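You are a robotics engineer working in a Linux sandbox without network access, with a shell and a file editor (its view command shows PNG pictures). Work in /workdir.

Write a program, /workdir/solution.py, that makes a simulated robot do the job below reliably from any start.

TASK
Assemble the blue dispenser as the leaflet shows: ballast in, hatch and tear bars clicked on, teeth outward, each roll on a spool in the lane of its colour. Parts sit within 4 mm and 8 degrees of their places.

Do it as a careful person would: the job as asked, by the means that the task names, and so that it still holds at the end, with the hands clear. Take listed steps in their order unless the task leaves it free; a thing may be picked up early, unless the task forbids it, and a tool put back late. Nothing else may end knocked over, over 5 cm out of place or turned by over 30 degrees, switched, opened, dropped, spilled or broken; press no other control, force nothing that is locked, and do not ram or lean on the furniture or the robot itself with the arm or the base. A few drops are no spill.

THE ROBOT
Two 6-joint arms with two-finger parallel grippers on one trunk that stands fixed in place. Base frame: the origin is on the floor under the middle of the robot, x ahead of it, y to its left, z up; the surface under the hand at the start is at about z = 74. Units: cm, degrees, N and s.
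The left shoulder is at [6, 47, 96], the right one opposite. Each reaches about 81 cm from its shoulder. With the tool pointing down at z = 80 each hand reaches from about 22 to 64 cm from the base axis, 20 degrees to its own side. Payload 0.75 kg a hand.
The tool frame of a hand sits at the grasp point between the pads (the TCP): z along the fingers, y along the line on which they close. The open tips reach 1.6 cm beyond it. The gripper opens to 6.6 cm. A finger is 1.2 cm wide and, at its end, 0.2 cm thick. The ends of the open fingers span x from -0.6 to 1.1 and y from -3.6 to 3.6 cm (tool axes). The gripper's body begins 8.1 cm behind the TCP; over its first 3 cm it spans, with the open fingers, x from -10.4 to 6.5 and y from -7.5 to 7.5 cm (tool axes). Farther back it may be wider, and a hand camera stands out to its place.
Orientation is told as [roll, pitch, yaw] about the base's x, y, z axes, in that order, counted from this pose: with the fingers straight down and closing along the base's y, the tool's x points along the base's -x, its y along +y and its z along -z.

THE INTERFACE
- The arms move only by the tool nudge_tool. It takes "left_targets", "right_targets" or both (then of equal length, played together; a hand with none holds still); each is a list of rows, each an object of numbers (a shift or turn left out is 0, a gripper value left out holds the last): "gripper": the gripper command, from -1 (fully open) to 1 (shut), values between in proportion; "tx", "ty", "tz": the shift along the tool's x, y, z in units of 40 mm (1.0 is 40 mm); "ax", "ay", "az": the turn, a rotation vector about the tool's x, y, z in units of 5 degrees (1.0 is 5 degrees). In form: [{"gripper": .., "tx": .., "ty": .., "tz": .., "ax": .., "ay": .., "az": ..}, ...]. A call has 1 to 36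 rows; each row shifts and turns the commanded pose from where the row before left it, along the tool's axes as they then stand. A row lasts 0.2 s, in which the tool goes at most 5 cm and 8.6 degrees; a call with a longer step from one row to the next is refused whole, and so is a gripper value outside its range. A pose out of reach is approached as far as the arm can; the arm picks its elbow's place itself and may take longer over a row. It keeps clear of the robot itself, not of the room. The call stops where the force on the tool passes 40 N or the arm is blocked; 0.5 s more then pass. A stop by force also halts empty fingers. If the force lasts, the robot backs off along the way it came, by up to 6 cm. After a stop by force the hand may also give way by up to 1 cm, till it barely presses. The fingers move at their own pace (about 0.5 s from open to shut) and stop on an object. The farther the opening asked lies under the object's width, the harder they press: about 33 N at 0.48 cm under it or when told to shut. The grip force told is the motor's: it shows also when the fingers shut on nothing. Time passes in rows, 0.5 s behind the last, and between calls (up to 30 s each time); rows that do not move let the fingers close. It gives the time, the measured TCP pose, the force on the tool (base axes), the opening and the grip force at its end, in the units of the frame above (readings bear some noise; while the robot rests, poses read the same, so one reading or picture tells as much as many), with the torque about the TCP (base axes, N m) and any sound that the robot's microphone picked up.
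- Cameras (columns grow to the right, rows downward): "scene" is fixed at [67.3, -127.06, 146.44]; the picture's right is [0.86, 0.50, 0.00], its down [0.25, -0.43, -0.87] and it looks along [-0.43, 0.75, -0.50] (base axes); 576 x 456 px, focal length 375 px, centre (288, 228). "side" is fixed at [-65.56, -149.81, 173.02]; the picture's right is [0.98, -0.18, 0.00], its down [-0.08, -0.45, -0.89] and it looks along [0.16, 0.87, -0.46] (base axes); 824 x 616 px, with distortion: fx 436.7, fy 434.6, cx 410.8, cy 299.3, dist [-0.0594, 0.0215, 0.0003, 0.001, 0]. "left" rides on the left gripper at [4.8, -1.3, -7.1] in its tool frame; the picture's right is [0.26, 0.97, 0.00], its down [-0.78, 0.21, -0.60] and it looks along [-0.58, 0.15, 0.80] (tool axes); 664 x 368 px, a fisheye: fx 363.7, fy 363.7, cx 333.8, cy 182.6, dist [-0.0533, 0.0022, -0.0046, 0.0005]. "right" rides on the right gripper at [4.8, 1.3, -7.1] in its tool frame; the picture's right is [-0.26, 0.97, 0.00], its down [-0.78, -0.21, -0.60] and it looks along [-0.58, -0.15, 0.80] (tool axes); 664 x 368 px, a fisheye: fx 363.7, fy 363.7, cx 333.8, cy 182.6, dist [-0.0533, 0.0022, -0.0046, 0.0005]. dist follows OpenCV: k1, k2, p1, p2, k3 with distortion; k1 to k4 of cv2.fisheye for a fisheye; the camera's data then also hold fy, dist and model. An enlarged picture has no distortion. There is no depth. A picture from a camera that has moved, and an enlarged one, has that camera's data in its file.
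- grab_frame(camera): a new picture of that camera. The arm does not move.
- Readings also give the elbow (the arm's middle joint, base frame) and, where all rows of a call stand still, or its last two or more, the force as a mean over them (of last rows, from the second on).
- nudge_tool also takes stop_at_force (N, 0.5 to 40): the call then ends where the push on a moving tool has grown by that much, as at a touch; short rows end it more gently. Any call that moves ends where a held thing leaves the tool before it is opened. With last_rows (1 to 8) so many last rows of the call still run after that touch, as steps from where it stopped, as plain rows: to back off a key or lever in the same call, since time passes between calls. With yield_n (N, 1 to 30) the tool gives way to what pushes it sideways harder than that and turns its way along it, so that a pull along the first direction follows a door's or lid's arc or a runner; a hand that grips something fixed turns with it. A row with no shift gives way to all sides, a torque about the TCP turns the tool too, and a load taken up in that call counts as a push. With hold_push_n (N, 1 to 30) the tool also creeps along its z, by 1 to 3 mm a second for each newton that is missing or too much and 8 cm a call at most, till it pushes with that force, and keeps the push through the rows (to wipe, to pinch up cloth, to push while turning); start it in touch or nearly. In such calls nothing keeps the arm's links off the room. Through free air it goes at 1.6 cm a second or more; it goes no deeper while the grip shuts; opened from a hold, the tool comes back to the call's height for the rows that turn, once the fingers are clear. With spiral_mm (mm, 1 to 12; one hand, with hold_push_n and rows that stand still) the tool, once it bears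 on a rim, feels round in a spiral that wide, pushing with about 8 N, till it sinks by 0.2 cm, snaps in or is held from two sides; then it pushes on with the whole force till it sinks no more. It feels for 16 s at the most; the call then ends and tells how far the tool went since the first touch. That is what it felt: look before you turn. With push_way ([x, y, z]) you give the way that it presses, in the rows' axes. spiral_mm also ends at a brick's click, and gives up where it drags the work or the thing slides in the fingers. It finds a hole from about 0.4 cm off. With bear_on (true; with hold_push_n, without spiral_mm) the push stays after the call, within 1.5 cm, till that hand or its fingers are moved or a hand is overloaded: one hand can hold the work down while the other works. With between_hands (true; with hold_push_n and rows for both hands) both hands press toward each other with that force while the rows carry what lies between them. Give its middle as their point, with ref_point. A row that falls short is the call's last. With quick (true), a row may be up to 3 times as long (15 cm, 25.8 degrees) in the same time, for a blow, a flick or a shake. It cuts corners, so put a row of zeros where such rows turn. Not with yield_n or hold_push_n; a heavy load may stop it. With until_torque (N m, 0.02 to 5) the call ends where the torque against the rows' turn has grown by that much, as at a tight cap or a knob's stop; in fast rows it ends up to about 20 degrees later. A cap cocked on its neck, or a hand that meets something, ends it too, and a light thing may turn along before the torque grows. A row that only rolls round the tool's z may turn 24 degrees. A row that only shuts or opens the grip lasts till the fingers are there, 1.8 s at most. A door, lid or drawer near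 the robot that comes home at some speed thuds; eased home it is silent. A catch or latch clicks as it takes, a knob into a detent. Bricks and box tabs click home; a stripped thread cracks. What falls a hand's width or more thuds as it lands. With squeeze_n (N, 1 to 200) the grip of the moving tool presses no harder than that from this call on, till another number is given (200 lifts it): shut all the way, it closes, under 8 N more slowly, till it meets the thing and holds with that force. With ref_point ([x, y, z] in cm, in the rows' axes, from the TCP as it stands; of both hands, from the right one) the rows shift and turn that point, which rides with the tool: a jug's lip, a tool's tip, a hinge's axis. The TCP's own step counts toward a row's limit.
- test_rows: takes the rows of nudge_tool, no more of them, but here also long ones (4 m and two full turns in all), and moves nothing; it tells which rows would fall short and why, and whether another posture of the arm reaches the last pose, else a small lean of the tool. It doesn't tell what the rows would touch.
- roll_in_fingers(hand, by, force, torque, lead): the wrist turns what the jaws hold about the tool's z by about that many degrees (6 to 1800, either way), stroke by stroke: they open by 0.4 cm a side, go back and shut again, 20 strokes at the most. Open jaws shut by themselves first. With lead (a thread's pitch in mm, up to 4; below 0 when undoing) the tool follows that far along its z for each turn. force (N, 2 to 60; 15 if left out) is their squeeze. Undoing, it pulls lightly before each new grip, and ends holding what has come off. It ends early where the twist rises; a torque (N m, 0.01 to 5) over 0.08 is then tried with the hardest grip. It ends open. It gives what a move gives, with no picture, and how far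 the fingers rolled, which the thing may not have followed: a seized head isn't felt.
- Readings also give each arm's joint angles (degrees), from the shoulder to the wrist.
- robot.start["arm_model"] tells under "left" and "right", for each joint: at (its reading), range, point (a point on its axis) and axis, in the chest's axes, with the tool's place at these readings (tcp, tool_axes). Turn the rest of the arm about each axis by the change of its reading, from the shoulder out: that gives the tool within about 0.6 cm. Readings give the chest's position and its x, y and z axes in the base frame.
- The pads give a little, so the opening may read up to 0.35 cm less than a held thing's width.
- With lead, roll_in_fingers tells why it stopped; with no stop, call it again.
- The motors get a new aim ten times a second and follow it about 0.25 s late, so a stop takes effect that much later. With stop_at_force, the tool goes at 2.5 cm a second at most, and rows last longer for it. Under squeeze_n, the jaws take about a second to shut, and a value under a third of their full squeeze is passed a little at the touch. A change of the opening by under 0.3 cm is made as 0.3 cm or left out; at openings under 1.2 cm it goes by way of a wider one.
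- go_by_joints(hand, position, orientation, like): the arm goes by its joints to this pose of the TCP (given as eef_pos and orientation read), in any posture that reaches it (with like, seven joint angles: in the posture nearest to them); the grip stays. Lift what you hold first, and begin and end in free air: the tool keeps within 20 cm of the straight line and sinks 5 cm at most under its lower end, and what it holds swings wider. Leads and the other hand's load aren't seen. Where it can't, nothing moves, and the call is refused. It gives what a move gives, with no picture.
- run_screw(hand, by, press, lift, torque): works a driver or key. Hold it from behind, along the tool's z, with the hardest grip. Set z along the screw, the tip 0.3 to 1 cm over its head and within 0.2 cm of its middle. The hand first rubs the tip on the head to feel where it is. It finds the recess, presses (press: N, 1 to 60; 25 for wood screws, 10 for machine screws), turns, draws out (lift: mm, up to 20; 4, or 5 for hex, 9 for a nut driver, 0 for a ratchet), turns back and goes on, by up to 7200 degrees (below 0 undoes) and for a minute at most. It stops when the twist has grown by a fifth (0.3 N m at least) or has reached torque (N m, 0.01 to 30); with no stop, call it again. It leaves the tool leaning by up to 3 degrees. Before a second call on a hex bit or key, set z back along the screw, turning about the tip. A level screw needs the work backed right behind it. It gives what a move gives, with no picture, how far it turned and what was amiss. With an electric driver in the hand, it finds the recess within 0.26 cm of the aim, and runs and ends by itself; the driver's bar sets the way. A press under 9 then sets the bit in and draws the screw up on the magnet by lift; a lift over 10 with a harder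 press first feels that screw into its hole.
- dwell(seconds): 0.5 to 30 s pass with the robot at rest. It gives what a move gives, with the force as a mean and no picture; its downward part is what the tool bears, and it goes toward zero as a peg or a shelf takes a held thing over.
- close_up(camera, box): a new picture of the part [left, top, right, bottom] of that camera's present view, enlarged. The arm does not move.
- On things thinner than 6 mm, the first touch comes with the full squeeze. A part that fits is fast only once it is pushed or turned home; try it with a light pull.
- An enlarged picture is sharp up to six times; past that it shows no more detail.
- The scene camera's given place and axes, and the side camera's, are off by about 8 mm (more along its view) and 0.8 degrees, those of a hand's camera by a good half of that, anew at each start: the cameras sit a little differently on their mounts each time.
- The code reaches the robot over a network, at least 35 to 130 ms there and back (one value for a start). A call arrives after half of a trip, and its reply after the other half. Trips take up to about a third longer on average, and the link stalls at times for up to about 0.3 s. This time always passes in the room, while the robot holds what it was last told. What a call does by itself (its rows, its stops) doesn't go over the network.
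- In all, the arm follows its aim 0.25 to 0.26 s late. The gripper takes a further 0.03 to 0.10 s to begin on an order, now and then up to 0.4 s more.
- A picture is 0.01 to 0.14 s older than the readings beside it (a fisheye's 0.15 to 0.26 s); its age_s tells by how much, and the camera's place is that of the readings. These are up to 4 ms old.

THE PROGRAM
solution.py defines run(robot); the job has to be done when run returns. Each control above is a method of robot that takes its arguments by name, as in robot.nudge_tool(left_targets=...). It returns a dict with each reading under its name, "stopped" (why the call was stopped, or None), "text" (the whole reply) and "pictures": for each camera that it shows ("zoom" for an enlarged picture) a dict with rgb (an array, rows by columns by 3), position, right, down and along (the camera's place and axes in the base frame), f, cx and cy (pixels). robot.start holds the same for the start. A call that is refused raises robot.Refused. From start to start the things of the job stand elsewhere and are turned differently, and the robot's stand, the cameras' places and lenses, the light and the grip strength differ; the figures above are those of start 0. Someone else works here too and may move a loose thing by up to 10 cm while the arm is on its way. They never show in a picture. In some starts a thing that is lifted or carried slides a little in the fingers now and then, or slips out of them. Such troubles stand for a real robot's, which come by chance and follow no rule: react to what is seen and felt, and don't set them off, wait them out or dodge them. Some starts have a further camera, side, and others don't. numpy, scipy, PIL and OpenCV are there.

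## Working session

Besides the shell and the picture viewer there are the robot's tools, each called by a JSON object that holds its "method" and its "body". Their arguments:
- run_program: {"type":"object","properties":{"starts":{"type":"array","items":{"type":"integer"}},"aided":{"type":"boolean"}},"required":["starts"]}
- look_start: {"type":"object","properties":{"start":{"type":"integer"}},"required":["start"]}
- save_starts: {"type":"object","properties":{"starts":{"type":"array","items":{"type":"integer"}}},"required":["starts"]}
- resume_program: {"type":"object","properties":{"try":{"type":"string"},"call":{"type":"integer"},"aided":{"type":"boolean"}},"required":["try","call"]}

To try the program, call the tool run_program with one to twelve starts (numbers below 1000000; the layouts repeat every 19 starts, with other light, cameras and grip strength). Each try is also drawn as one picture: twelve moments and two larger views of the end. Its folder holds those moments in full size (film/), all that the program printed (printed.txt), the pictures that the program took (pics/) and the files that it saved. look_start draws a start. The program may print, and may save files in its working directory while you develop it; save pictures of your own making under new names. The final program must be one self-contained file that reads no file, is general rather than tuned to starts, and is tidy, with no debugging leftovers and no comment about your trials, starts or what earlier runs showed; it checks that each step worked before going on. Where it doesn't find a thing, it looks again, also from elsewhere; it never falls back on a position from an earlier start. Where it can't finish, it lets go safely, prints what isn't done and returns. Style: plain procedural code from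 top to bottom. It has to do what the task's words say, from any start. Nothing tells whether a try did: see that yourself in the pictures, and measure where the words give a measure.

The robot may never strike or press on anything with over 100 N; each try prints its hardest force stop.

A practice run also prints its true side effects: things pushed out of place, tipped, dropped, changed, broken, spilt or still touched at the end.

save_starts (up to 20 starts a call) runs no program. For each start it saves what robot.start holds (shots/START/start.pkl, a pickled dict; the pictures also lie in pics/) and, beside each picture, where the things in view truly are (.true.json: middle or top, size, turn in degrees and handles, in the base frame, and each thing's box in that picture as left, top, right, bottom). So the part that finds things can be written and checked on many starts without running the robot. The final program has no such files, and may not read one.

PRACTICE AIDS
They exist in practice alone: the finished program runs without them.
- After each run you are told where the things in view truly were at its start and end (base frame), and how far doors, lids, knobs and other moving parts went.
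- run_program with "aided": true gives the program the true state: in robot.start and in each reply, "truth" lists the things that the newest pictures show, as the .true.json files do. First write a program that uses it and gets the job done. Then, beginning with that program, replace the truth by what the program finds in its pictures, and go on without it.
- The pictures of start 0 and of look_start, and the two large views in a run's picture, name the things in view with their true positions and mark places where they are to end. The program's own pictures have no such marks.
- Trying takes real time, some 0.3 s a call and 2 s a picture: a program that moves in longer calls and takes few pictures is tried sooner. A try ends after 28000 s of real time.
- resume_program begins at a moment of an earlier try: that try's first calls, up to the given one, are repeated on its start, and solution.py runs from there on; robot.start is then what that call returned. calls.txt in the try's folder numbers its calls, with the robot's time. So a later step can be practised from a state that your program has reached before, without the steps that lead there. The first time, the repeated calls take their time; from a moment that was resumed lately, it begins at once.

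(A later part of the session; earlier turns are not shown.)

```bash
cd /workdir && wc -l src/*.py && cat src/a_core.py src/b_edges.py
```

```text
   304 src/a_core.py
   340 src/b_edges.py
   153 src/c_room.py
   151 src/d_calib.py
    87 src/e_look.py
   242 src/f_survey.py
   262 src/g_plan.py
   272 src/h_handle.py
   214 src/i_job.py
  2025 total
"""Assembles the three-lane tape dispenser with two arms and their hand cameras. Units: cm, degrees, N."""
import itertools

import cv2
import numpy as np
from scipy import ndimage
from scipy.optimize import least_squares
from scipy.spatial import ConvexHull, cKDTree
from scipy.spatial.transform import Rotation

TABLE = 74.0
HANDS = ("right", "left")
OTHER = {"right": "left", "left": "right"}
DOWN = np.diag([-1.0, 1.0, -1.0])   # tool axes with the fingers straight down
OPEN = 6.6
TIP = np.array([0.33, 0.0, 1.5])    # middle between the fingertips, in the tool frame

STATE = {}                          # the robot, its last reply, the things found
ARM = {}                            # for each hand: calibration, joints, command, load


class Trouble(Exception):
    """A step that did not work."""


# ---------------------------------------------------------------- poses

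inv = np.linalg.inv
norm = np.linalg.norm


def pose(place=(0, 0, 0), axes=np.eye(3)):
    T = np.zeros(np.broadcast_shapes(np.shape(place)[:-1], np.shape(axes)[:-2]) + (4, 4))
    T[..., :3, :3], T[..., :3, 3], T[..., 3, 3] = axes, place, 1
    return T


def turn(axis, degrees):
    c, s = np.cos(np.radians(degrees)), np.sin(np.radians(degrees))
    if axis == "x":
        return np.array([[1, 0, 0], [0, c, -s], [0, s, c]])
    if axis == "y":
        return np.array([[c, 0, s], [0, 1, 0], [-s, 0, c]])
    return np.array([[c, -s, 0], [s, c, 0], [0, 0, 1]])


def apply(T, points):
    """Points, moved by one pose or by each of many."""
    return np.asarray(points, float) @ np.swapaxes(T[..., :3, :3], -1, -2) + (T[:, None, :3, 3] if T.ndim > 2 else T[:3, 3])


def from_six(six):
    return pose(six[..., :3], Rotation.from_rotvec(np.radians(six[..., 3:])).as_matrix())


def to_six(T):
    return np.r_[T[:3, 3], Rotation.from_matrix(T[:3, :3]).as_rotvec(degrees=True)]


def lifted(T, height):
    return pose((0, 0, height)) @ T


def turned(T, degrees):
    """The pose turned about the upright line through its own origin."""
    return pose(T[:3, 3], turn("z", degrees) @ T[:3, :3])


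def heading(vector):
    return np.degrees(np.arctan2(vector[1], vector[0]))


def tipped(T):
    """How far a pose is from upright."""
    return np.degrees(np.arccos(np.clip(T[2, 2], -1, 1)))


def flat(x, y, yaw, z=TABLE):
    return pose((x, y, z), turn("z", yaw))


def slid(old, new):
    """The pose old, shifted and turned as far towards new as it can go without rising or tilting."""
    return pose(np.r_[new[:2, 3], old[2, 3]], turn("z", to_six(new @ inv(old))[5]) @ old[:3, :3])


def gap(A, B):
    """Distance and angle between two poses."""
    six = to_six(inv(A) @ B)
    return norm(six[:3]), norm(six[3:])


def straight(A, B, step=1.0):
    six = to_six(inv(A) @ B)
    count = max(1, int(np.ceil(max(norm(six[:3]) / step, norm(six[3:]) / (2 * step)))))
    return [A @ from_six(six * i / count) for i in range(1, count + 1)]


# ---------------------------------------------------------------- the arms' kinematics

SHOULDER = {"left": np.array([6.0, 47.0, 96.0]), "right": np.array([6.0, -47.0, 96.0])}
AXES = "zyyzyz"
LINKS = np.array([[0, 0, 0], [5.955, 0, 30], [0, 0, 30], [0, 0, 0], [0, 0, 19.97], [0, 0, 0]])
LINK_MASS = np.array([0, 0.79, 0.32, 0.41, 0.115, 0.55])
LINK_MIDDLE = np.array([[0, 0, 0], [2, 0, 20], [0, 0, 10.5], [0, 0, -5], [0, 0, 4.7], [-1, 0, -8]])
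JOINT_MIN = np.array([-100, -60, 24, -150, 12, -170])
JOINT_MAX = np.array([100, 70, 165, 150, 121, 170])


def forward(hand, q):
    """Tool pose, the joints' places and axes, and the gravity torque on each joint."""
    R, p = np.eye(3), SHOULDER[hand]
    axes, places, middles = [], [], []
    for axis, angle, link, middle in zip(AXES, q, LINKS, LINK_MIDDLE):
        axes.append(R[:, "xyz".index(axis)])
        places.append(p)
        R = R @ turn(axis, angle)
        middles.append(p + R @ middle)
        p = p + R @ link
    axes, places = np.array(axes), np.array(places)
    mass = np.cumsum(LINK_MASS[::-1])[::-1, None]
    lever = np.cumsum((np.array(middles) * LINK_MASS[:, None])[::-1], axis=0)[::-1] - places * mass
    return pose(p, R), places, axes, 0.0981 * (axes[:, 1] * lever[:, 0] - axes[:, 0] * lever[:, 1])


def backward(hand, T):
    """Joint angles for one tool pose or many; not numbers beyond the arm's length."""
    x, y, z = np.moveaxis(T[..., :3, 3] - LINKS[4, 2] * T[..., :3, 2] - SHOULDER[hand], -1, 0)
    out, upper, fore = np.hypot(x, y), norm(LINKS[1]), LINKS[2, 2]
    cosine = (out ** 2 + z ** 2 - upper ** 2 - fore ** 2) / (2 * upper * fore)
    bend, crank = np.arccos(np.where(np.abs(cosine) < 1, cosine, np.nan)), np.arctan2(LINKS[1, 0], LINKS[1, 2])
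    swing, pitch = np.arctan2(y, x), np.arctan2(out, z) - np.arctan2(fore * np.sin(bend), upper + fore * cosine) + bend
    ahead, left, up = np.moveaxis(T[..., :3, :3], (-2, -1), (0, 1))
    radial, across = np.cos(swing) * ahead + np.sin(swing) * left, np.cos(swing) * left - np.sin(swing) * ahead
    under, along = np.cos(pitch) * radial - np.sin(pitch) * up, np.sin(pitch) * radial + np.cos(pitch) * up
    wrist = np.arctan2(across[2], under[2]), np.arccos(np.clip(along[2], -1, 1)), np.arctan2(along[1], -along[0])
    return np.degrees(np.stack([swing, pitch - bend - crank, bend + crank, *wrist], axis=-1))


def true_pose(hand, q, calibration=None):
    """Where the fingers are at these joint readings."""
    offset, flex, flange = ARM[hand]["calibration"] if calibration is None else calibration
    return forward(hand, q + offset + flex * forward(hand, q)[3])[0] @ from_six(flange)


def joints_for(hand, T):
    """The joint readings that bring the fingers to T."""
    offset, flex, flange = ARM[hand]["calibration"]
    q = backward(hand, T @ inv(from_six(flange))) - offset
    q = q - flex * forward(hand, q)[3]
    if not np.all((q > JOINT_MIN) & (q < JOINT_MAX)):
        raise Trouble("a pose is out of the %s arm's reach" % hand)
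    return q


def strain(hand, T):
    """How awkward each of these tool poses is for the arm; infinite out of reach."""
    q = backward(hand, T) - ARM[hand]["calibration"][0]
    beyond = np.maximum((-80, -40, 55, 0, 36, -110) - q, q - (80, 50, 140, 0, 106, 110)).clip(0)
    cost = np.sum((beyond / (10, 10, 14, 90, 11, 40)) ** 2, axis=-1)
    return np.where(np.all((q > JOINT_MIN + 4) & (q < JOINT_MAX - 4), axis=-1), cost, np.inf)


def tool(hand):
    return true_pose(hand, ARM[hand]["q"])


def read_pose(reply, hand):
    axes = Rotation.from_euler("xyz", reply[hand + "_orientation"], degrees=True).as_matrix() @ DOWN
    return pose(reply[hand + "_eef_pos"], axes)


def take_readings(reply):
    heard = reply.get("text", "").partition("heard:")[2].partition("\n")[0]
    if "snap" in heard or "pop" in heard:
        STATE["snapped"] = heard.rfind("snap") > heard.rfind("pop")
    for hand in HANDS:
        q = backward(hand, read_pose(reply, hand))
        if not np.isnan(q).any():
            ARM[hand]["q"] = q
        ARM[hand]["opening"] = reply[hand + "_opening"]


def where(thing):
    return tool(thing["hand"]) @ thing["in_hand"] if thing.get("hand") else thing["T"]


def forget(thing):
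    STATE["things"] = [other for other in STATE["things"] if other is not thing]
    STATE["lost at"] = where(thing)[:2, 3]


def nudge(hand, rows, **options):
    """One call of nudge_tool, after which the hands must still hold what they held; tells why it stopped."""
    reply = STATE["robot"].nudge_tool(**{hand + "_targets": rows}, **options)
    take_readings(reply)
    if reply["stopped"] or "hold_push_n" in options:
        ARM[hand]["command"], ARM[hand]["side"] = ARM[hand]["q"] + SAG, np.zeros(6)
    for arm in ARM.values():
        thing = arm["holds"]
        if thing and arm["opening"] < thing["width"] - 0.5:
            arm["holds"] = None
            forget(thing)
            raise Trouble("the %s slipped out of the fingers" % thing["kind"])
    return reply["stopped"]


# ---------------------------------------------------------------- motion against the joints' friction

SLACK = np.array([0.33, 2.4, 0.75, 0.5, 0.8, 0.5])        # dead band of each joint
SAG = np.array([0.0, -0.6, 0.28, 0.0, -0.2, -0.05])       # middle of that band
STICK = np.array([0.06, 0.04, 0.1, 0.2, 0.12, 0.3])       # steps too small to be worth a joint's jump
BACK = np.array([0.8, 3.2, 1.4, 1.2, 1.6, 1.2])           # enough to get each joint moving the other way
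STIFFNESS = np.array([34, 94, 280, 18, 14, 10])           # N m per radian


def send(hand, commands, opening=None, **options):
    """Plays commanded joint angles as rows of nudge_tool; returns why it stopped, or None."""
    arm = ARM[hand]
    rows, T = [], forward(hand, arm["command"])[0]
    for command in commands:
        for target in straight(T, forward(hand, command)[0], 4.2):
            six = to_six(inv(T) @ target) / [4, 4, 4, 5, 5, 5]
            rows.append(dict(zip(("tx", "ty", "tz", "ax", "ay", "az"), six.tolist())))
            T = target
    if opening is not None:
        rows[0]["gripper"] = float(np.clip(1 - opening / 3.3, -1, 1))
    arm["command"] = commands[-1]
    for first in range(0, len(rows), 35):
        stopped = nudge(hand, rows[first:first + 35] + [{}], **options)
        if stopped:
            return stopped
    return None


def follow(hand, path, opening=None, **options):
    """Moves through joint readings, crossing each joint's dead band where it turns back."""
    arm = ARM[hand]
    reached, lag, side = arm["q"].copy(), arm["command"] - arm["q"], arm["side"].copy()
    commands = []
    for q in path:
        moves = np.abs(q - reached) > STICK
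        new_side = np.where(moves, np.sign(q - reached), side)
        lag = lag + (new_side - side) * SLACK / 2
        reached, side = np.where(moves, q, reached), new_side
        commands.append(reached + lag)
    arm["side"] = side
    return send(hand, commands, opening, **options)


def settle(hand, T, within=0.06, tries=10, point=TIP, way=(0, 0, -1)):
    """Backs off and comes in again along way until a point of the tool is that near; returns its miss."""
    arm = ARM[hand]
    goal, behind = joints_for(hand, T), joints_for(hand, pose(-0.5 * np.array(way)) @ T)
    side = np.where((np.abs(goal - behind) > 0.05) | (arm["side"] == 0), np.copysign(1, goal - behind), arm["side"])
    for attempt in range(tries + 1):
        miss = apply(T, point) - apply(tool(hand), point)
        across = norm(miss - way * np.array(miss @ way))
        left = max(across, abs(miss @ way) / 2.5, gap(tool(hand), T)[1] / 12)
        if left < within * (1 + attempt / tries) or attempt == tries:
            return left
        aim = arm["command"] + (side - arm["side"]) * SLACK / 2 + (goal - arm["q"]) * (1 if attempt < 2 else 0.55)
        arm["side"] = side
        if send(hand, [aim - side * BACK * share for share in (1, 1, 0.5, 0.25, 0)]):
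            return left


def slide(hand, T, opening=None, step=1.0, **options):
    """Moves the fingers along a straight line."""
    return follow(hand, [joints_for(hand, P) for P in straight(tool(hand), T, step)], opening, **options)


def joint_line(hand, a, b, step=3.0):
    distance, angle = gap(forward(hand, a)[0], forward(hand, b)[0])
    count = 1 + int(max(distance / step, angle / (2 * step), np.abs(b - a).max() / (2 * step)))
    return [a + (b - a) * i / count for i in range(1, count + 1)]


def grip(hand, opening, **options):
    send(hand, [ARM[hand]["command"]] * 4, opening, **options)
    return ARM[hand]["opening"]


def wiggle(hand, radius):
    """Circles the hand's aim twice on the level, as far out as radius, and back to the middle."""
    T = forward(hand, ARM[hand]["command"])[0]
    shifts = [turn("z", 45 * i) @ (radius * min(1, i / 5, (18 - i) / 3), 0, 0) for i in range(1, 19)]
    send(hand, backward(hand, pose(shifts) @ T))


def press(hand, force, rows):
    """Lets the hand sink straight down until it bears with that force."""
    here, below = (forward(hand, joints_for(hand, lifted(tool(hand), height)))[0] for height in (0, -0.3))
    way = (inv(here) @ below)[:3, 3]
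    nudge(hand, [{}] * rows, hold_push_n=force, push_way=(way / norm(way)).tolist())


def bear_down(hand, force):
    """Presses on what the fingers already touch, aiming aside so that the soft joints push straight down."""
    T, places, axes, _ = forward(hand, ARM[hand]["q"] + ARM[hand]["calibration"][0])
    levers = np.cross(axes, apply(T, TIP) - places)
    way = -levers.T @ (levers[:, 2] / STIFFNESS)
    way /= norm(way)
    nudge(hand, [{}] * 12, hold_push_n=float(np.clip(-force * way[2], 1, 30)), push_way=(way @ T[:3, :3]).tolist())

# ---------------------------------------------------------------- shapes, as convex solids with edges

def box(x0, x1, y0, y1, z0, z1):
    return [(x, y, z) for x in (x0, x1) for y in (y0, y1) for z in (z0, z1)]


def slab(x0, x1, outline):
    return [(x, y, z) for x in (x0, x1) for y, z in outline]


def loop(points):
    return [(points[i - 1], points[i]) for i in range(len(points))]


def circle(radius, z, count=48):
    return [(radius * np.cos(a), radius * np.sin(a), z) for a in np.arange(count) * 2 * np.pi / count]


def faces(solid):
    planes = ConvexHull(np.array(solid, float)).equations
    return planes[np.unique(planes.round(4), axis=0, return_index=True)[1]]


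def shape(solids, lines=(), rounded=(), step=0.2):
    """Points along the edges of solids and along drawn lines; rounded solids only hide what is behind."""
    planes = [faces(solid) for solid in solids]
    edges = [(a, b, True) for a, b in lines]
    for solid, own in zip(solids, planes):
        touching = np.abs(np.array(solid) @ own[:, :3].T + own[:, 3]) < 1e-3
        for i, j in itertools.combinations(range(len(solid)), 2):
            shared = own[touching[i] & touching[j], :3]
            if len(shared) == 2 and shared[0] @ shared[1] < 0.85:
                edges.append((solid[i], solid[j], False))
    points, ways, drawn = [], [], []
    for a, b, is_line in edges:
        a, b = np.array(a, float), np.array(b, float)
        count = max(1, int(norm(b - a) / step))
        points += [a + (b - a) * (k + 0.5) / count for k in range(count)]
        ways += [(b - a) / norm(b - a)] * count
        drawn += [is_line] * count
    points, ways = np.array(points), np.array(ways)
    u = np.cross(ways, [0.31, 0.57, 0.76])
    u /= norm(u, axis=1, keepdims=True)
    filled = np.zeros(len(points))
    for a in np.arange(24) * np.pi / 12 if solids else ():
        probe = points + 0.02 * (np.cos(a) * u + np.sin(a) * np.cross(ways, u))
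        filled += np.any([(probe @ own[:, :3].T + own[:, 3]).max(1) < 0 for own in planes], axis=0)
    real = np.array(drawn) | ((np.abs(filled - 12) > 1.5) & (filled < 22))
    return {"points": points[real], "ways": ways[real], "planes": planes + [faces(solid) for solid in rounded]}
< truncated lines 366-388 >
... (0.5 + 0.192 * back + margin, -0.5 - 0.363 * back - margin)
             for y in (-0.01 + 0.101 * back - margin, 0.175 + 0.443 * back + margin)] for side in (-1, 1)]


def finger_planes(opening):
    """The fingers with their round bosses, as far as they hide things."""
    bosses = [[(1.9 + x, side * (opening / 2 + y), z - 5.08) for x, z, _ in circle(0.88, 0, 12) for y in (0.95, 2.7)]
              for side in (-1, 1)]
    return [faces(solid) for solid in fingers(opening, 8.0, 0.06) + bosses]


def body_shape():
    half, end, deck, floor, wall, notch = 8.9, 10.75, 3.79, 1.02, 1.75, 2.45
    solids = [box(-half, half, -end, end, 0, floor), box(-half, half, -end, -6.88, floor, deck),
              box(-half, half, -3.84, -2.37, floor, deck), box(-half, -5.03, -6.88, -3.84, floor, deck),
              box(5.03, half, -6.88, -3.84, floor, deck)]
    front = [(-2.37, floor), (-2.37, 4.55), (-0.7, 6.71), (1.13, 8.55), (2.67, 9.13)]
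    back = [(4.85, 9.13), (6.38, 8.88), (8.94, 7.36), (end, 4.02), (end, floor)]
    lines = []
    for x in LANES:
        solids.append(slab(x - 1.79, x + 1.79, [(-end, deck), (-10.46, 6.99), (-8.58, 6.99), (-7.99, deck)]))
        solids.append(box(x - 1.07, x + 1.07, -9.8, -9.25, 6.99, 7.55))
        for a, b in ((x - wall, x - notch), (x + wall, x + notch)):
            solids.append(slab(a, b, front + [(3.3, 8.1), (3.3, floor)]))
            solids.append(slab(a, b, back + [(4.23, floor), (4.23, 8.1)]))
            solids.append(box(a, b, 3.3, 4.23, floor, 6.52))
        lines += loop([(x - 1.51, -3.19, deck), (x + 1.51, -3.19, deck), (x + 1.51, -2.45, deck), (x - 1.51, -2.45, deck)])
        lines += loop([(x - 1.63, -end, 0.95), (x + 1.63, -end, 0.95), (x + 1.63, -end, 2.8), (x - 1.63, -end, 2.8)])
    borders = [-half] + [x + side * notch for x in LANES for side in (-1, 1)] + [half]
    solids += [slab(a, b, front + back) for a, b in zip(borders[::2], borders[1::2])]
    return shape(solids, lines)


def tube(inner, outer, z0, z1, count=16):
    rims = [circle(radius, z, count) for radius in (inner / np.cos(np.pi / count), outer) for z in (z0, z1)]
    return [[rim[i - 1] for rim in rims] + [rim[i] for rim in rims] for i in range(count)]


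def round_shape(circles, rounded, drums):
    """Circles (radius, height) on both faces of a thing that is alike either way up; drums show an outline."""
    rims = [np.array(circle(radius, side * z, int(16 + 40 * radius))) for radius, z in circles for side in (-1, 1)]
    points = np.vstack(rims)
    ways = np.cross([0, 0, 1], points)
    return dict(points=points, ways=ways / norm(ways, axis=1, keepdims=True), drums=drums,
                planes=[faces(solid) for solid in rounded])


def bar_shape():
    teeth = [(0.1505 * (i - 11), -1.395 if i % 2 else -1.245, 1.11) for i in range(23)]
    block = box(-1.695, 1.695, -0.785, 0.785, 0, 1.11)
    model = shape([block, box(-1.695, 1.695, -1.23, -0.785, 0.91, 1.11)], list(zip(teeth, teeth[1:])), step=0.1)
    x, y, z = model["points"].T
    x[(np.abs(x) > 1.69) & (y > -0.785) & (z > 1.1)] *= 0.977      # the block's ends are bevelled
    return dict(thinned(model, np.abs(y + 1.23) > 1e-3),
                from_afar=shape([block, box(-1.695, 1.695, -1.32, -0.785, 0.91, 1.11)], step=0.15))


def board_shape():
    rims = [line for y in HOLES for line in loop(np.add(circle(0.45, 1.2, 24), (0, y, 0)))]
    return shape([box(-3.6, 3.6, -14, 14, 0, 1.2)], rims, step=0.3)


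LANES = (-5.61, 0.0, 5.61)
HOLES = (-10.0, 0.0, 10.0)
ROLL_EDGES, ROLL_WALL = [(5.41, 1.5), (4.06, 1.5), (3.82, 1.5)], tube(3.82, 5.41, -1.5, 1.5)
SPOOL_EDGES = [(3.59, 1.5), (3.3, 1.5), (3.3, 0.2), (0.8, 0.2), (0.8, 1.5), (0.32, 2.2)]
SPOOL_CORE = [circle(radius, -z, 16) + circle(radius, z, 16) for radius, z in ((3.5, 0.2), (0.8, 1.5), (0.4, 2.1))]
STUBS = [(0.4, -2.1, -1.6), (0.4, 1.6, 2.1)]
MODELS = {"body": body_shape(), "bar": bar_shape(),
          "ballast": shape([box(-4.885, 4.885, -1.385, 1.385, 0, 1.18), box(-2.48, 2.48, -0.585, 0.585, 1.18, 2.08)]),
          "hatch": shape([box(-4.88, 4.88, -1.43, 1.43, 0, 0.45), box(-5.37, 5.37, -1.865, 1.865, 0.45, 0.73),
                          box(-2.125, 2.125, -0.575, 0.575, 0.73, 1.8)]),
          "board": board_shape(),
          "roll": round_shape(ROLL_EDGES, ROLL_WALL, [(5.41, -1.4, 1.4)]),
          "spool": round_shape(SPOOL_EDGES + [(3.75, 1.34)], tube(3.3, 3.62, -1.5, 1.5) + SPOOL_CORE
                               + tube(3.5, 3.75, -1.3, 1.3, 12), [(3.75, -1.2, 1.2)] + STUBS),
          "reel": round_shape(ROLL_EDGES + SPOOL_EDGES, tube(3.3, 5.41, -1.5, 1.5) + SPOOL_CORE,
                              [(5.41, -1.4, 1.4)] + STUBS)}
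SQUASH = pose((0, 4.6, 0.8), np.diag([1, 0.96, 1])) @ pose((0, -4.6, -0.8))     # of a roll that is held by its wall
PLAY = 0.15     # of a spool in its roll
MODELS.update({"pinched " + kind: dict(MODELS[kind], squashed=True) for kind in ("roll", "reel")})


# ---------------------------------------------------------------- pictures, and fitting shapes to them

def project(picture, points):
    """Pixels of points given in the camera's axes."""
    x, y, z = np.moveaxis(points, -1, 0)
    if picture.get("model") == "fisheye":
        radius = np.hypot(x, y) + 1e-9
        angle = np.arctan2(radius, z)
        scale = angle * np.polyval([*picture["dist"][::-1], 1], angle * angle) / radius
    else:
        scale = 1 / np.maximum(z, 1e-3)
    return np.stack([picture["cx"] + picture["f"] * scale * x, picture["cy"] + picture.get("fy", picture["f"]) * scale * y], -1)


def prepared(hand, picture):
    """Adds what the fits need: the camera's true pose, a smoothed copy, and what stands before the lens."""
    arm = ARM[hand]
    return dict(picture, hand=hand, q=arm["q"], camera=tool(hand) @ arm["mount"], maps={},
                smooth=cv2.GaussianBlur(np.sqrt(picture["rgb"].astype(np.float32) + 10), (0, 0), 0.8),
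                screens=[(arm["mount"], finger_planes(arm["opening"]))])


def wide_view(hand):
    return prepared(hand, STATE["robot"].grab_frame(camera=hand)["pictures"][hand])


def close_view(hand, points, margin=15):
    """An enlarged picture that takes in these points of the room."""
    lens = ARM[hand]["lens"]
    height, width = lens["rgb"].shape[:2]
    pixels = project(lens, apply(inv(tool(hand) @ ARM[hand]["mount"]), np.atleast_2d(points)))
    low, high = pixels.min(0).clip(0, (width, height)), pixels.max(0).clip(0, (width, height))
    half = int(np.clip((high - low).max() / 2 + margin, 40, height / 2))
    u, v = ((low + high) / 2).clip(half, (width - half, height - half)).astype(int).tolist()
    reply = STATE["robot"].close_up(camera=hand, box=[u - half, v - half, u + half, v + half])
    return prepared(hand, reply["pictures"]["zoom"])


def in_sight(picture, points):
    """Which points (camera axes) lie in the picture with nothing before them."""
    height, width = picture["rgb"].shape[:2]
    pixels = project(picture, points)
    seen = (points[:, 2] > 1) & np.all((pixels > 3) & (pixels < (width - 4, height - 4)), axis=1)
    for frame, planes in picture["screens"]:
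        seen[seen] = ~hidden(planes, apply(frame, points[seen]), frame[:3, 3])
    return seen


def visible(model, picture, T):
    """The edge points that show in the picture, spread evenly over it."""
    eye = inv(T)[:3, 3]
    if picture["f"] / norm(eye) < 20:
        model = model.get("from_afar", model)
    for radius, z0, z1 in model.get("drums", ()):
        if norm(eye[:2]) > radius + 0.5:
            spread = np.degrees(np.arccos(radius / norm(eye[:2])))
            sides = [turn("z", heading(eye) + side * spread) @ (radius, 0, z)
                     for side in (-1, 1) for z in np.arange(z0, z1, 0.1)]
            model = dict(model, points=np.vstack([model["points"], sides]),
                         ways=np.vstack([model["ways"], [(0, 0, 1)] * len(sides)]))
    seen = in_sight(picture, apply(T, model["points"]))
    seen[seen] = ~hidden(model["planes"], model["points"][seen], eye, 0.05)
    model = thinned(model, seen)
    if not seen.any():
        return model
    if model.get("squashed"):
        tape = norm(model["points"][:, :2], axis=1, keepdims=True) > 3.8
        model["points"] = np.where(tape, apply(SQUASH, model["points"]), model["points"] + (0, PLAY, 0))
    pixels = project(picture, apply(T, model["points"]))
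    spacing = np.clip(np.ptp(pixels, axis=0).max() / 70, 1, 7)
    return thinned(model, np.unique((pixels // spacing) @ (1, 1e4), return_index=True)[1])


def edge_pixels(model, picture, T):
    pixels = project(picture, apply(T, model["points"]))
    along = project(picture, apply(T, model["points"] + 0.01 * model["ways"])) - pixels
    return pixels, along / (norm(along, axis=-1, keepdims=True) + 1e-9)


def nearest_edges(model, picture, T, reach):
    """For each model point the image edge beside it: its pixel, its normal and its strength."""
    pixels, along = edge_pixels(model, picture, T)
    normal, steps = np.c_[-along[:, 1], along[:, 0]], np.arange(-reach - 2, reach + 3)
    profile = 0
    for shift in range(-2, 3):
        at = ((pixels + shift * along)[:, None] + steps[None, :, None] * normal[:, None]).astype(np.float32)
        profile = profile + cv2.remap(picture["smooth"], at[..., 0], at[..., 1], cv2.INTER_LINEAR,
                                      borderMode=cv2.BORDER_REPLICATE) / 5
    slope = norm(profile[:, 2:] - profile[:, :-2], axis=2)
    before, here, after = slope[:, :-2], slope[:, 1:-1], slope[:, 2:]
    strength = np.where((here >= before) & (here > after) & (here > 0.15), np.minimum(here / 0.8, 1), 0)
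    offset = steps[2:-2] + (0.5 * (before - after) / np.minimum(before - 2 * here + after, -1e-6)).clip(-1, 1)
    best = np.arange(len(pixels)), (strength * np.exp(-0.5 * (steps[2:-2] / (0.6 * reach)) ** 2)).argmax(1)
    return pixels + normal * offset[best][:, None], normal, strength[best]


def fit(model, picture, T, spread, reaches=(12, 9, 7, 5, 4, 3, 3), frame=None, six=np.zeros(6)):
    """Draws the pose T (camera axes) onto the picture's edges. It may go by about spread along and about
    the axes of a frame, beginning at six. Returns the share of edge points that match, and the pose."""
    frame = T if frame is None else frame
    within, prior = inv(frame) @ T, np.diag(4 / np.square(spread))
    for reach in reaches:
        seen = visible(model, picture, frame @ from_six(six) @ within)
        if len(seen["points"]) < 12:
            return 0.0, T
        found, normal, strength = nearest_edges(seen, picture, frame @ from_six(six) @ within, reach)

        def misses(at):
            return ((found - project(picture, apply(frame @ from_six(at) @ within, seen["points"]))) * normal).sum(-1)

        for _ in range(3):
            miss, *nudged = misses(six + 1e-3 * np.eye(7, 6, -1))
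            slopes, weight = (miss - nudged).T / 1e-3, strength / (1 + (miss / (0.25 * reach)) ** 2) ** 2
            six = six + np.linalg.solve(slopes.T @ (slopes * weight[:, None]) + prior,
                                        slopes.T @ (weight * miss) - prior @ six)
    return np.mean(strength * (np.abs(misses(six)) < 0.4 * reaches[-1])), frame @ from_six(six) @ within


def best_fit(fits):
    return max(fits, key=lambda pair: pair[0])


def edge_maps(picture, shrink):
    """How strongly an edge of each of eight directions passes through each pixel of a shrunk picture."""
    if shrink not in picture["maps"]:
        small = cv2.resize(picture["smooth"], None, fx=1 / shrink, fy=1 / shrink, interpolation=cv2.INTER_AREA)
        gx, gy = cv2.Sobel(small, cv2.CV_32F, 1, 0) / 4, cv2.Sobel(small, cv2.CV_32F, 0, 1) / 4
        maps = []
        for angle in np.arange(8, dtype=np.float32) * np.float32(np.pi / 8):
            across = norm(gx * np.cos(angle) + gy * np.sin(angle), axis=2)
            along = norm(gy * np.cos(angle) - gx * np.sin(angle), axis=2)
            edge = np.clip(across - 1.5 * along - 0.1, 0, 0.6) / 0.6
            maps.append(cv2.GaussianBlur(edge, (0, 0), 1.2) - cv2.GaussianBlur(edge, (0, 0), 6))
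        picture["maps"][shrink] = np.array(maps)
    return picture["maps"][shrink]


def directions(along):
    return np.round(np.arctan2(along[..., 0], -along[..., 1]) / (np.pi / 8)).astype(int) % 8


def search(model, picture, guesses, reach, shrink=3):
    """Shifts each guess across the picture by up to reach pixels; returns them, best match first."""
    reach = max(1, int(reach / shrink))
    maps = np.pad(edge_maps(picture, shrink), ((0, 0), (reach + 1,) * 2, (reach + 1,) * 2))
    sample = thinned(model, np.random.default_rng(0).permutation(len(model["points"]))[:750])
    results = []
    for T in guesses:
        seen = visible(sample, picture, T)
        if len(seen["points"]) < 12:
            continue
        pixels, along = edge_pixels(seen, picture, T)
        bins, corners = directions(along), np.round((pixels + 0.5) / shrink + 0.5).astype(int)
        score = sum(maps[b, v:v + 2 * reach + 1, u:u + 2 * reach + 1] for b, (u, v) in zip(bins, corners))
        dv, du = (np.array(np.unravel_index(score.argmax(), score.shape)) - reach) * shrink
        middle = apply(T, seen["points"]).mean(0)
        shift = np.array([du, dv, 0]) * middle[2] / picture["f"]
        results.append((score.max() / (len(bins) + 20), pose(shift) @ T))
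    return [T for _, T in sorted(results, key=lambda result: -result[0])]


def explore(model, picture, T, spread, frame):
    """Scatters poses round T and lets the best ones climb on to the picture's edges.
    Returns their shifts and turns in the frame, best match first."""
    random, seen = STATE["random"], visible(model, picture, T)
    if len(seen["points"]) < 12:
        return np.zeros((1, 6))
    seen = thinned(seen, random.permutation(len(seen["points"]))[:130])
    size = np.ptp(project(picture, apply(T, seen["points"])), axis=0).max()

    def scores(sixes, coarseness):
        shrink = int(np.clip(coarseness * size / 500, 1, coarseness))
        maps = edge_maps(picture, shrink)
        pixels, along = edge_pixels(seen, picture, frame @ from_six(sixes.reshape(-1, 6)) @ inv(frame) @ T)
        at = (pixels / shrink).astype(int)
        u, v = np.moveaxis(at.clip(0, np.array(maps.shape[:0:-1]) - 1), -1, 0)
        return (maps[directions(along), v, u] * (u == at[..., 0]) * (v == at[..., 1])).sum(1).reshape(sixes.shape[:-1])

    sixes = random.normal(size=(1500, 6)) * spread * random.uniform(0, 1.6, (1500, 1))
    sixes = sixes[np.argsort(-scores(sixes, 10))]
    for keep, coarseness, step in ((20, 10, 0.3), (16, 6, 0.2), (12, 6, 0.12), (8, 3, 0.08), (6, 3, 0.04)):
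        tries = sixes[:keep, None] + random.normal(size=(keep, 50, 6)) * spread * step * np.linspace(0, 1.3, 50)[:, None]
        marks = scores(tries, coarseness)
        sixes = tries[np.arange(keep), marks.argmax(1)][np.argsort(-marks.max(1))]
    return sixes
```

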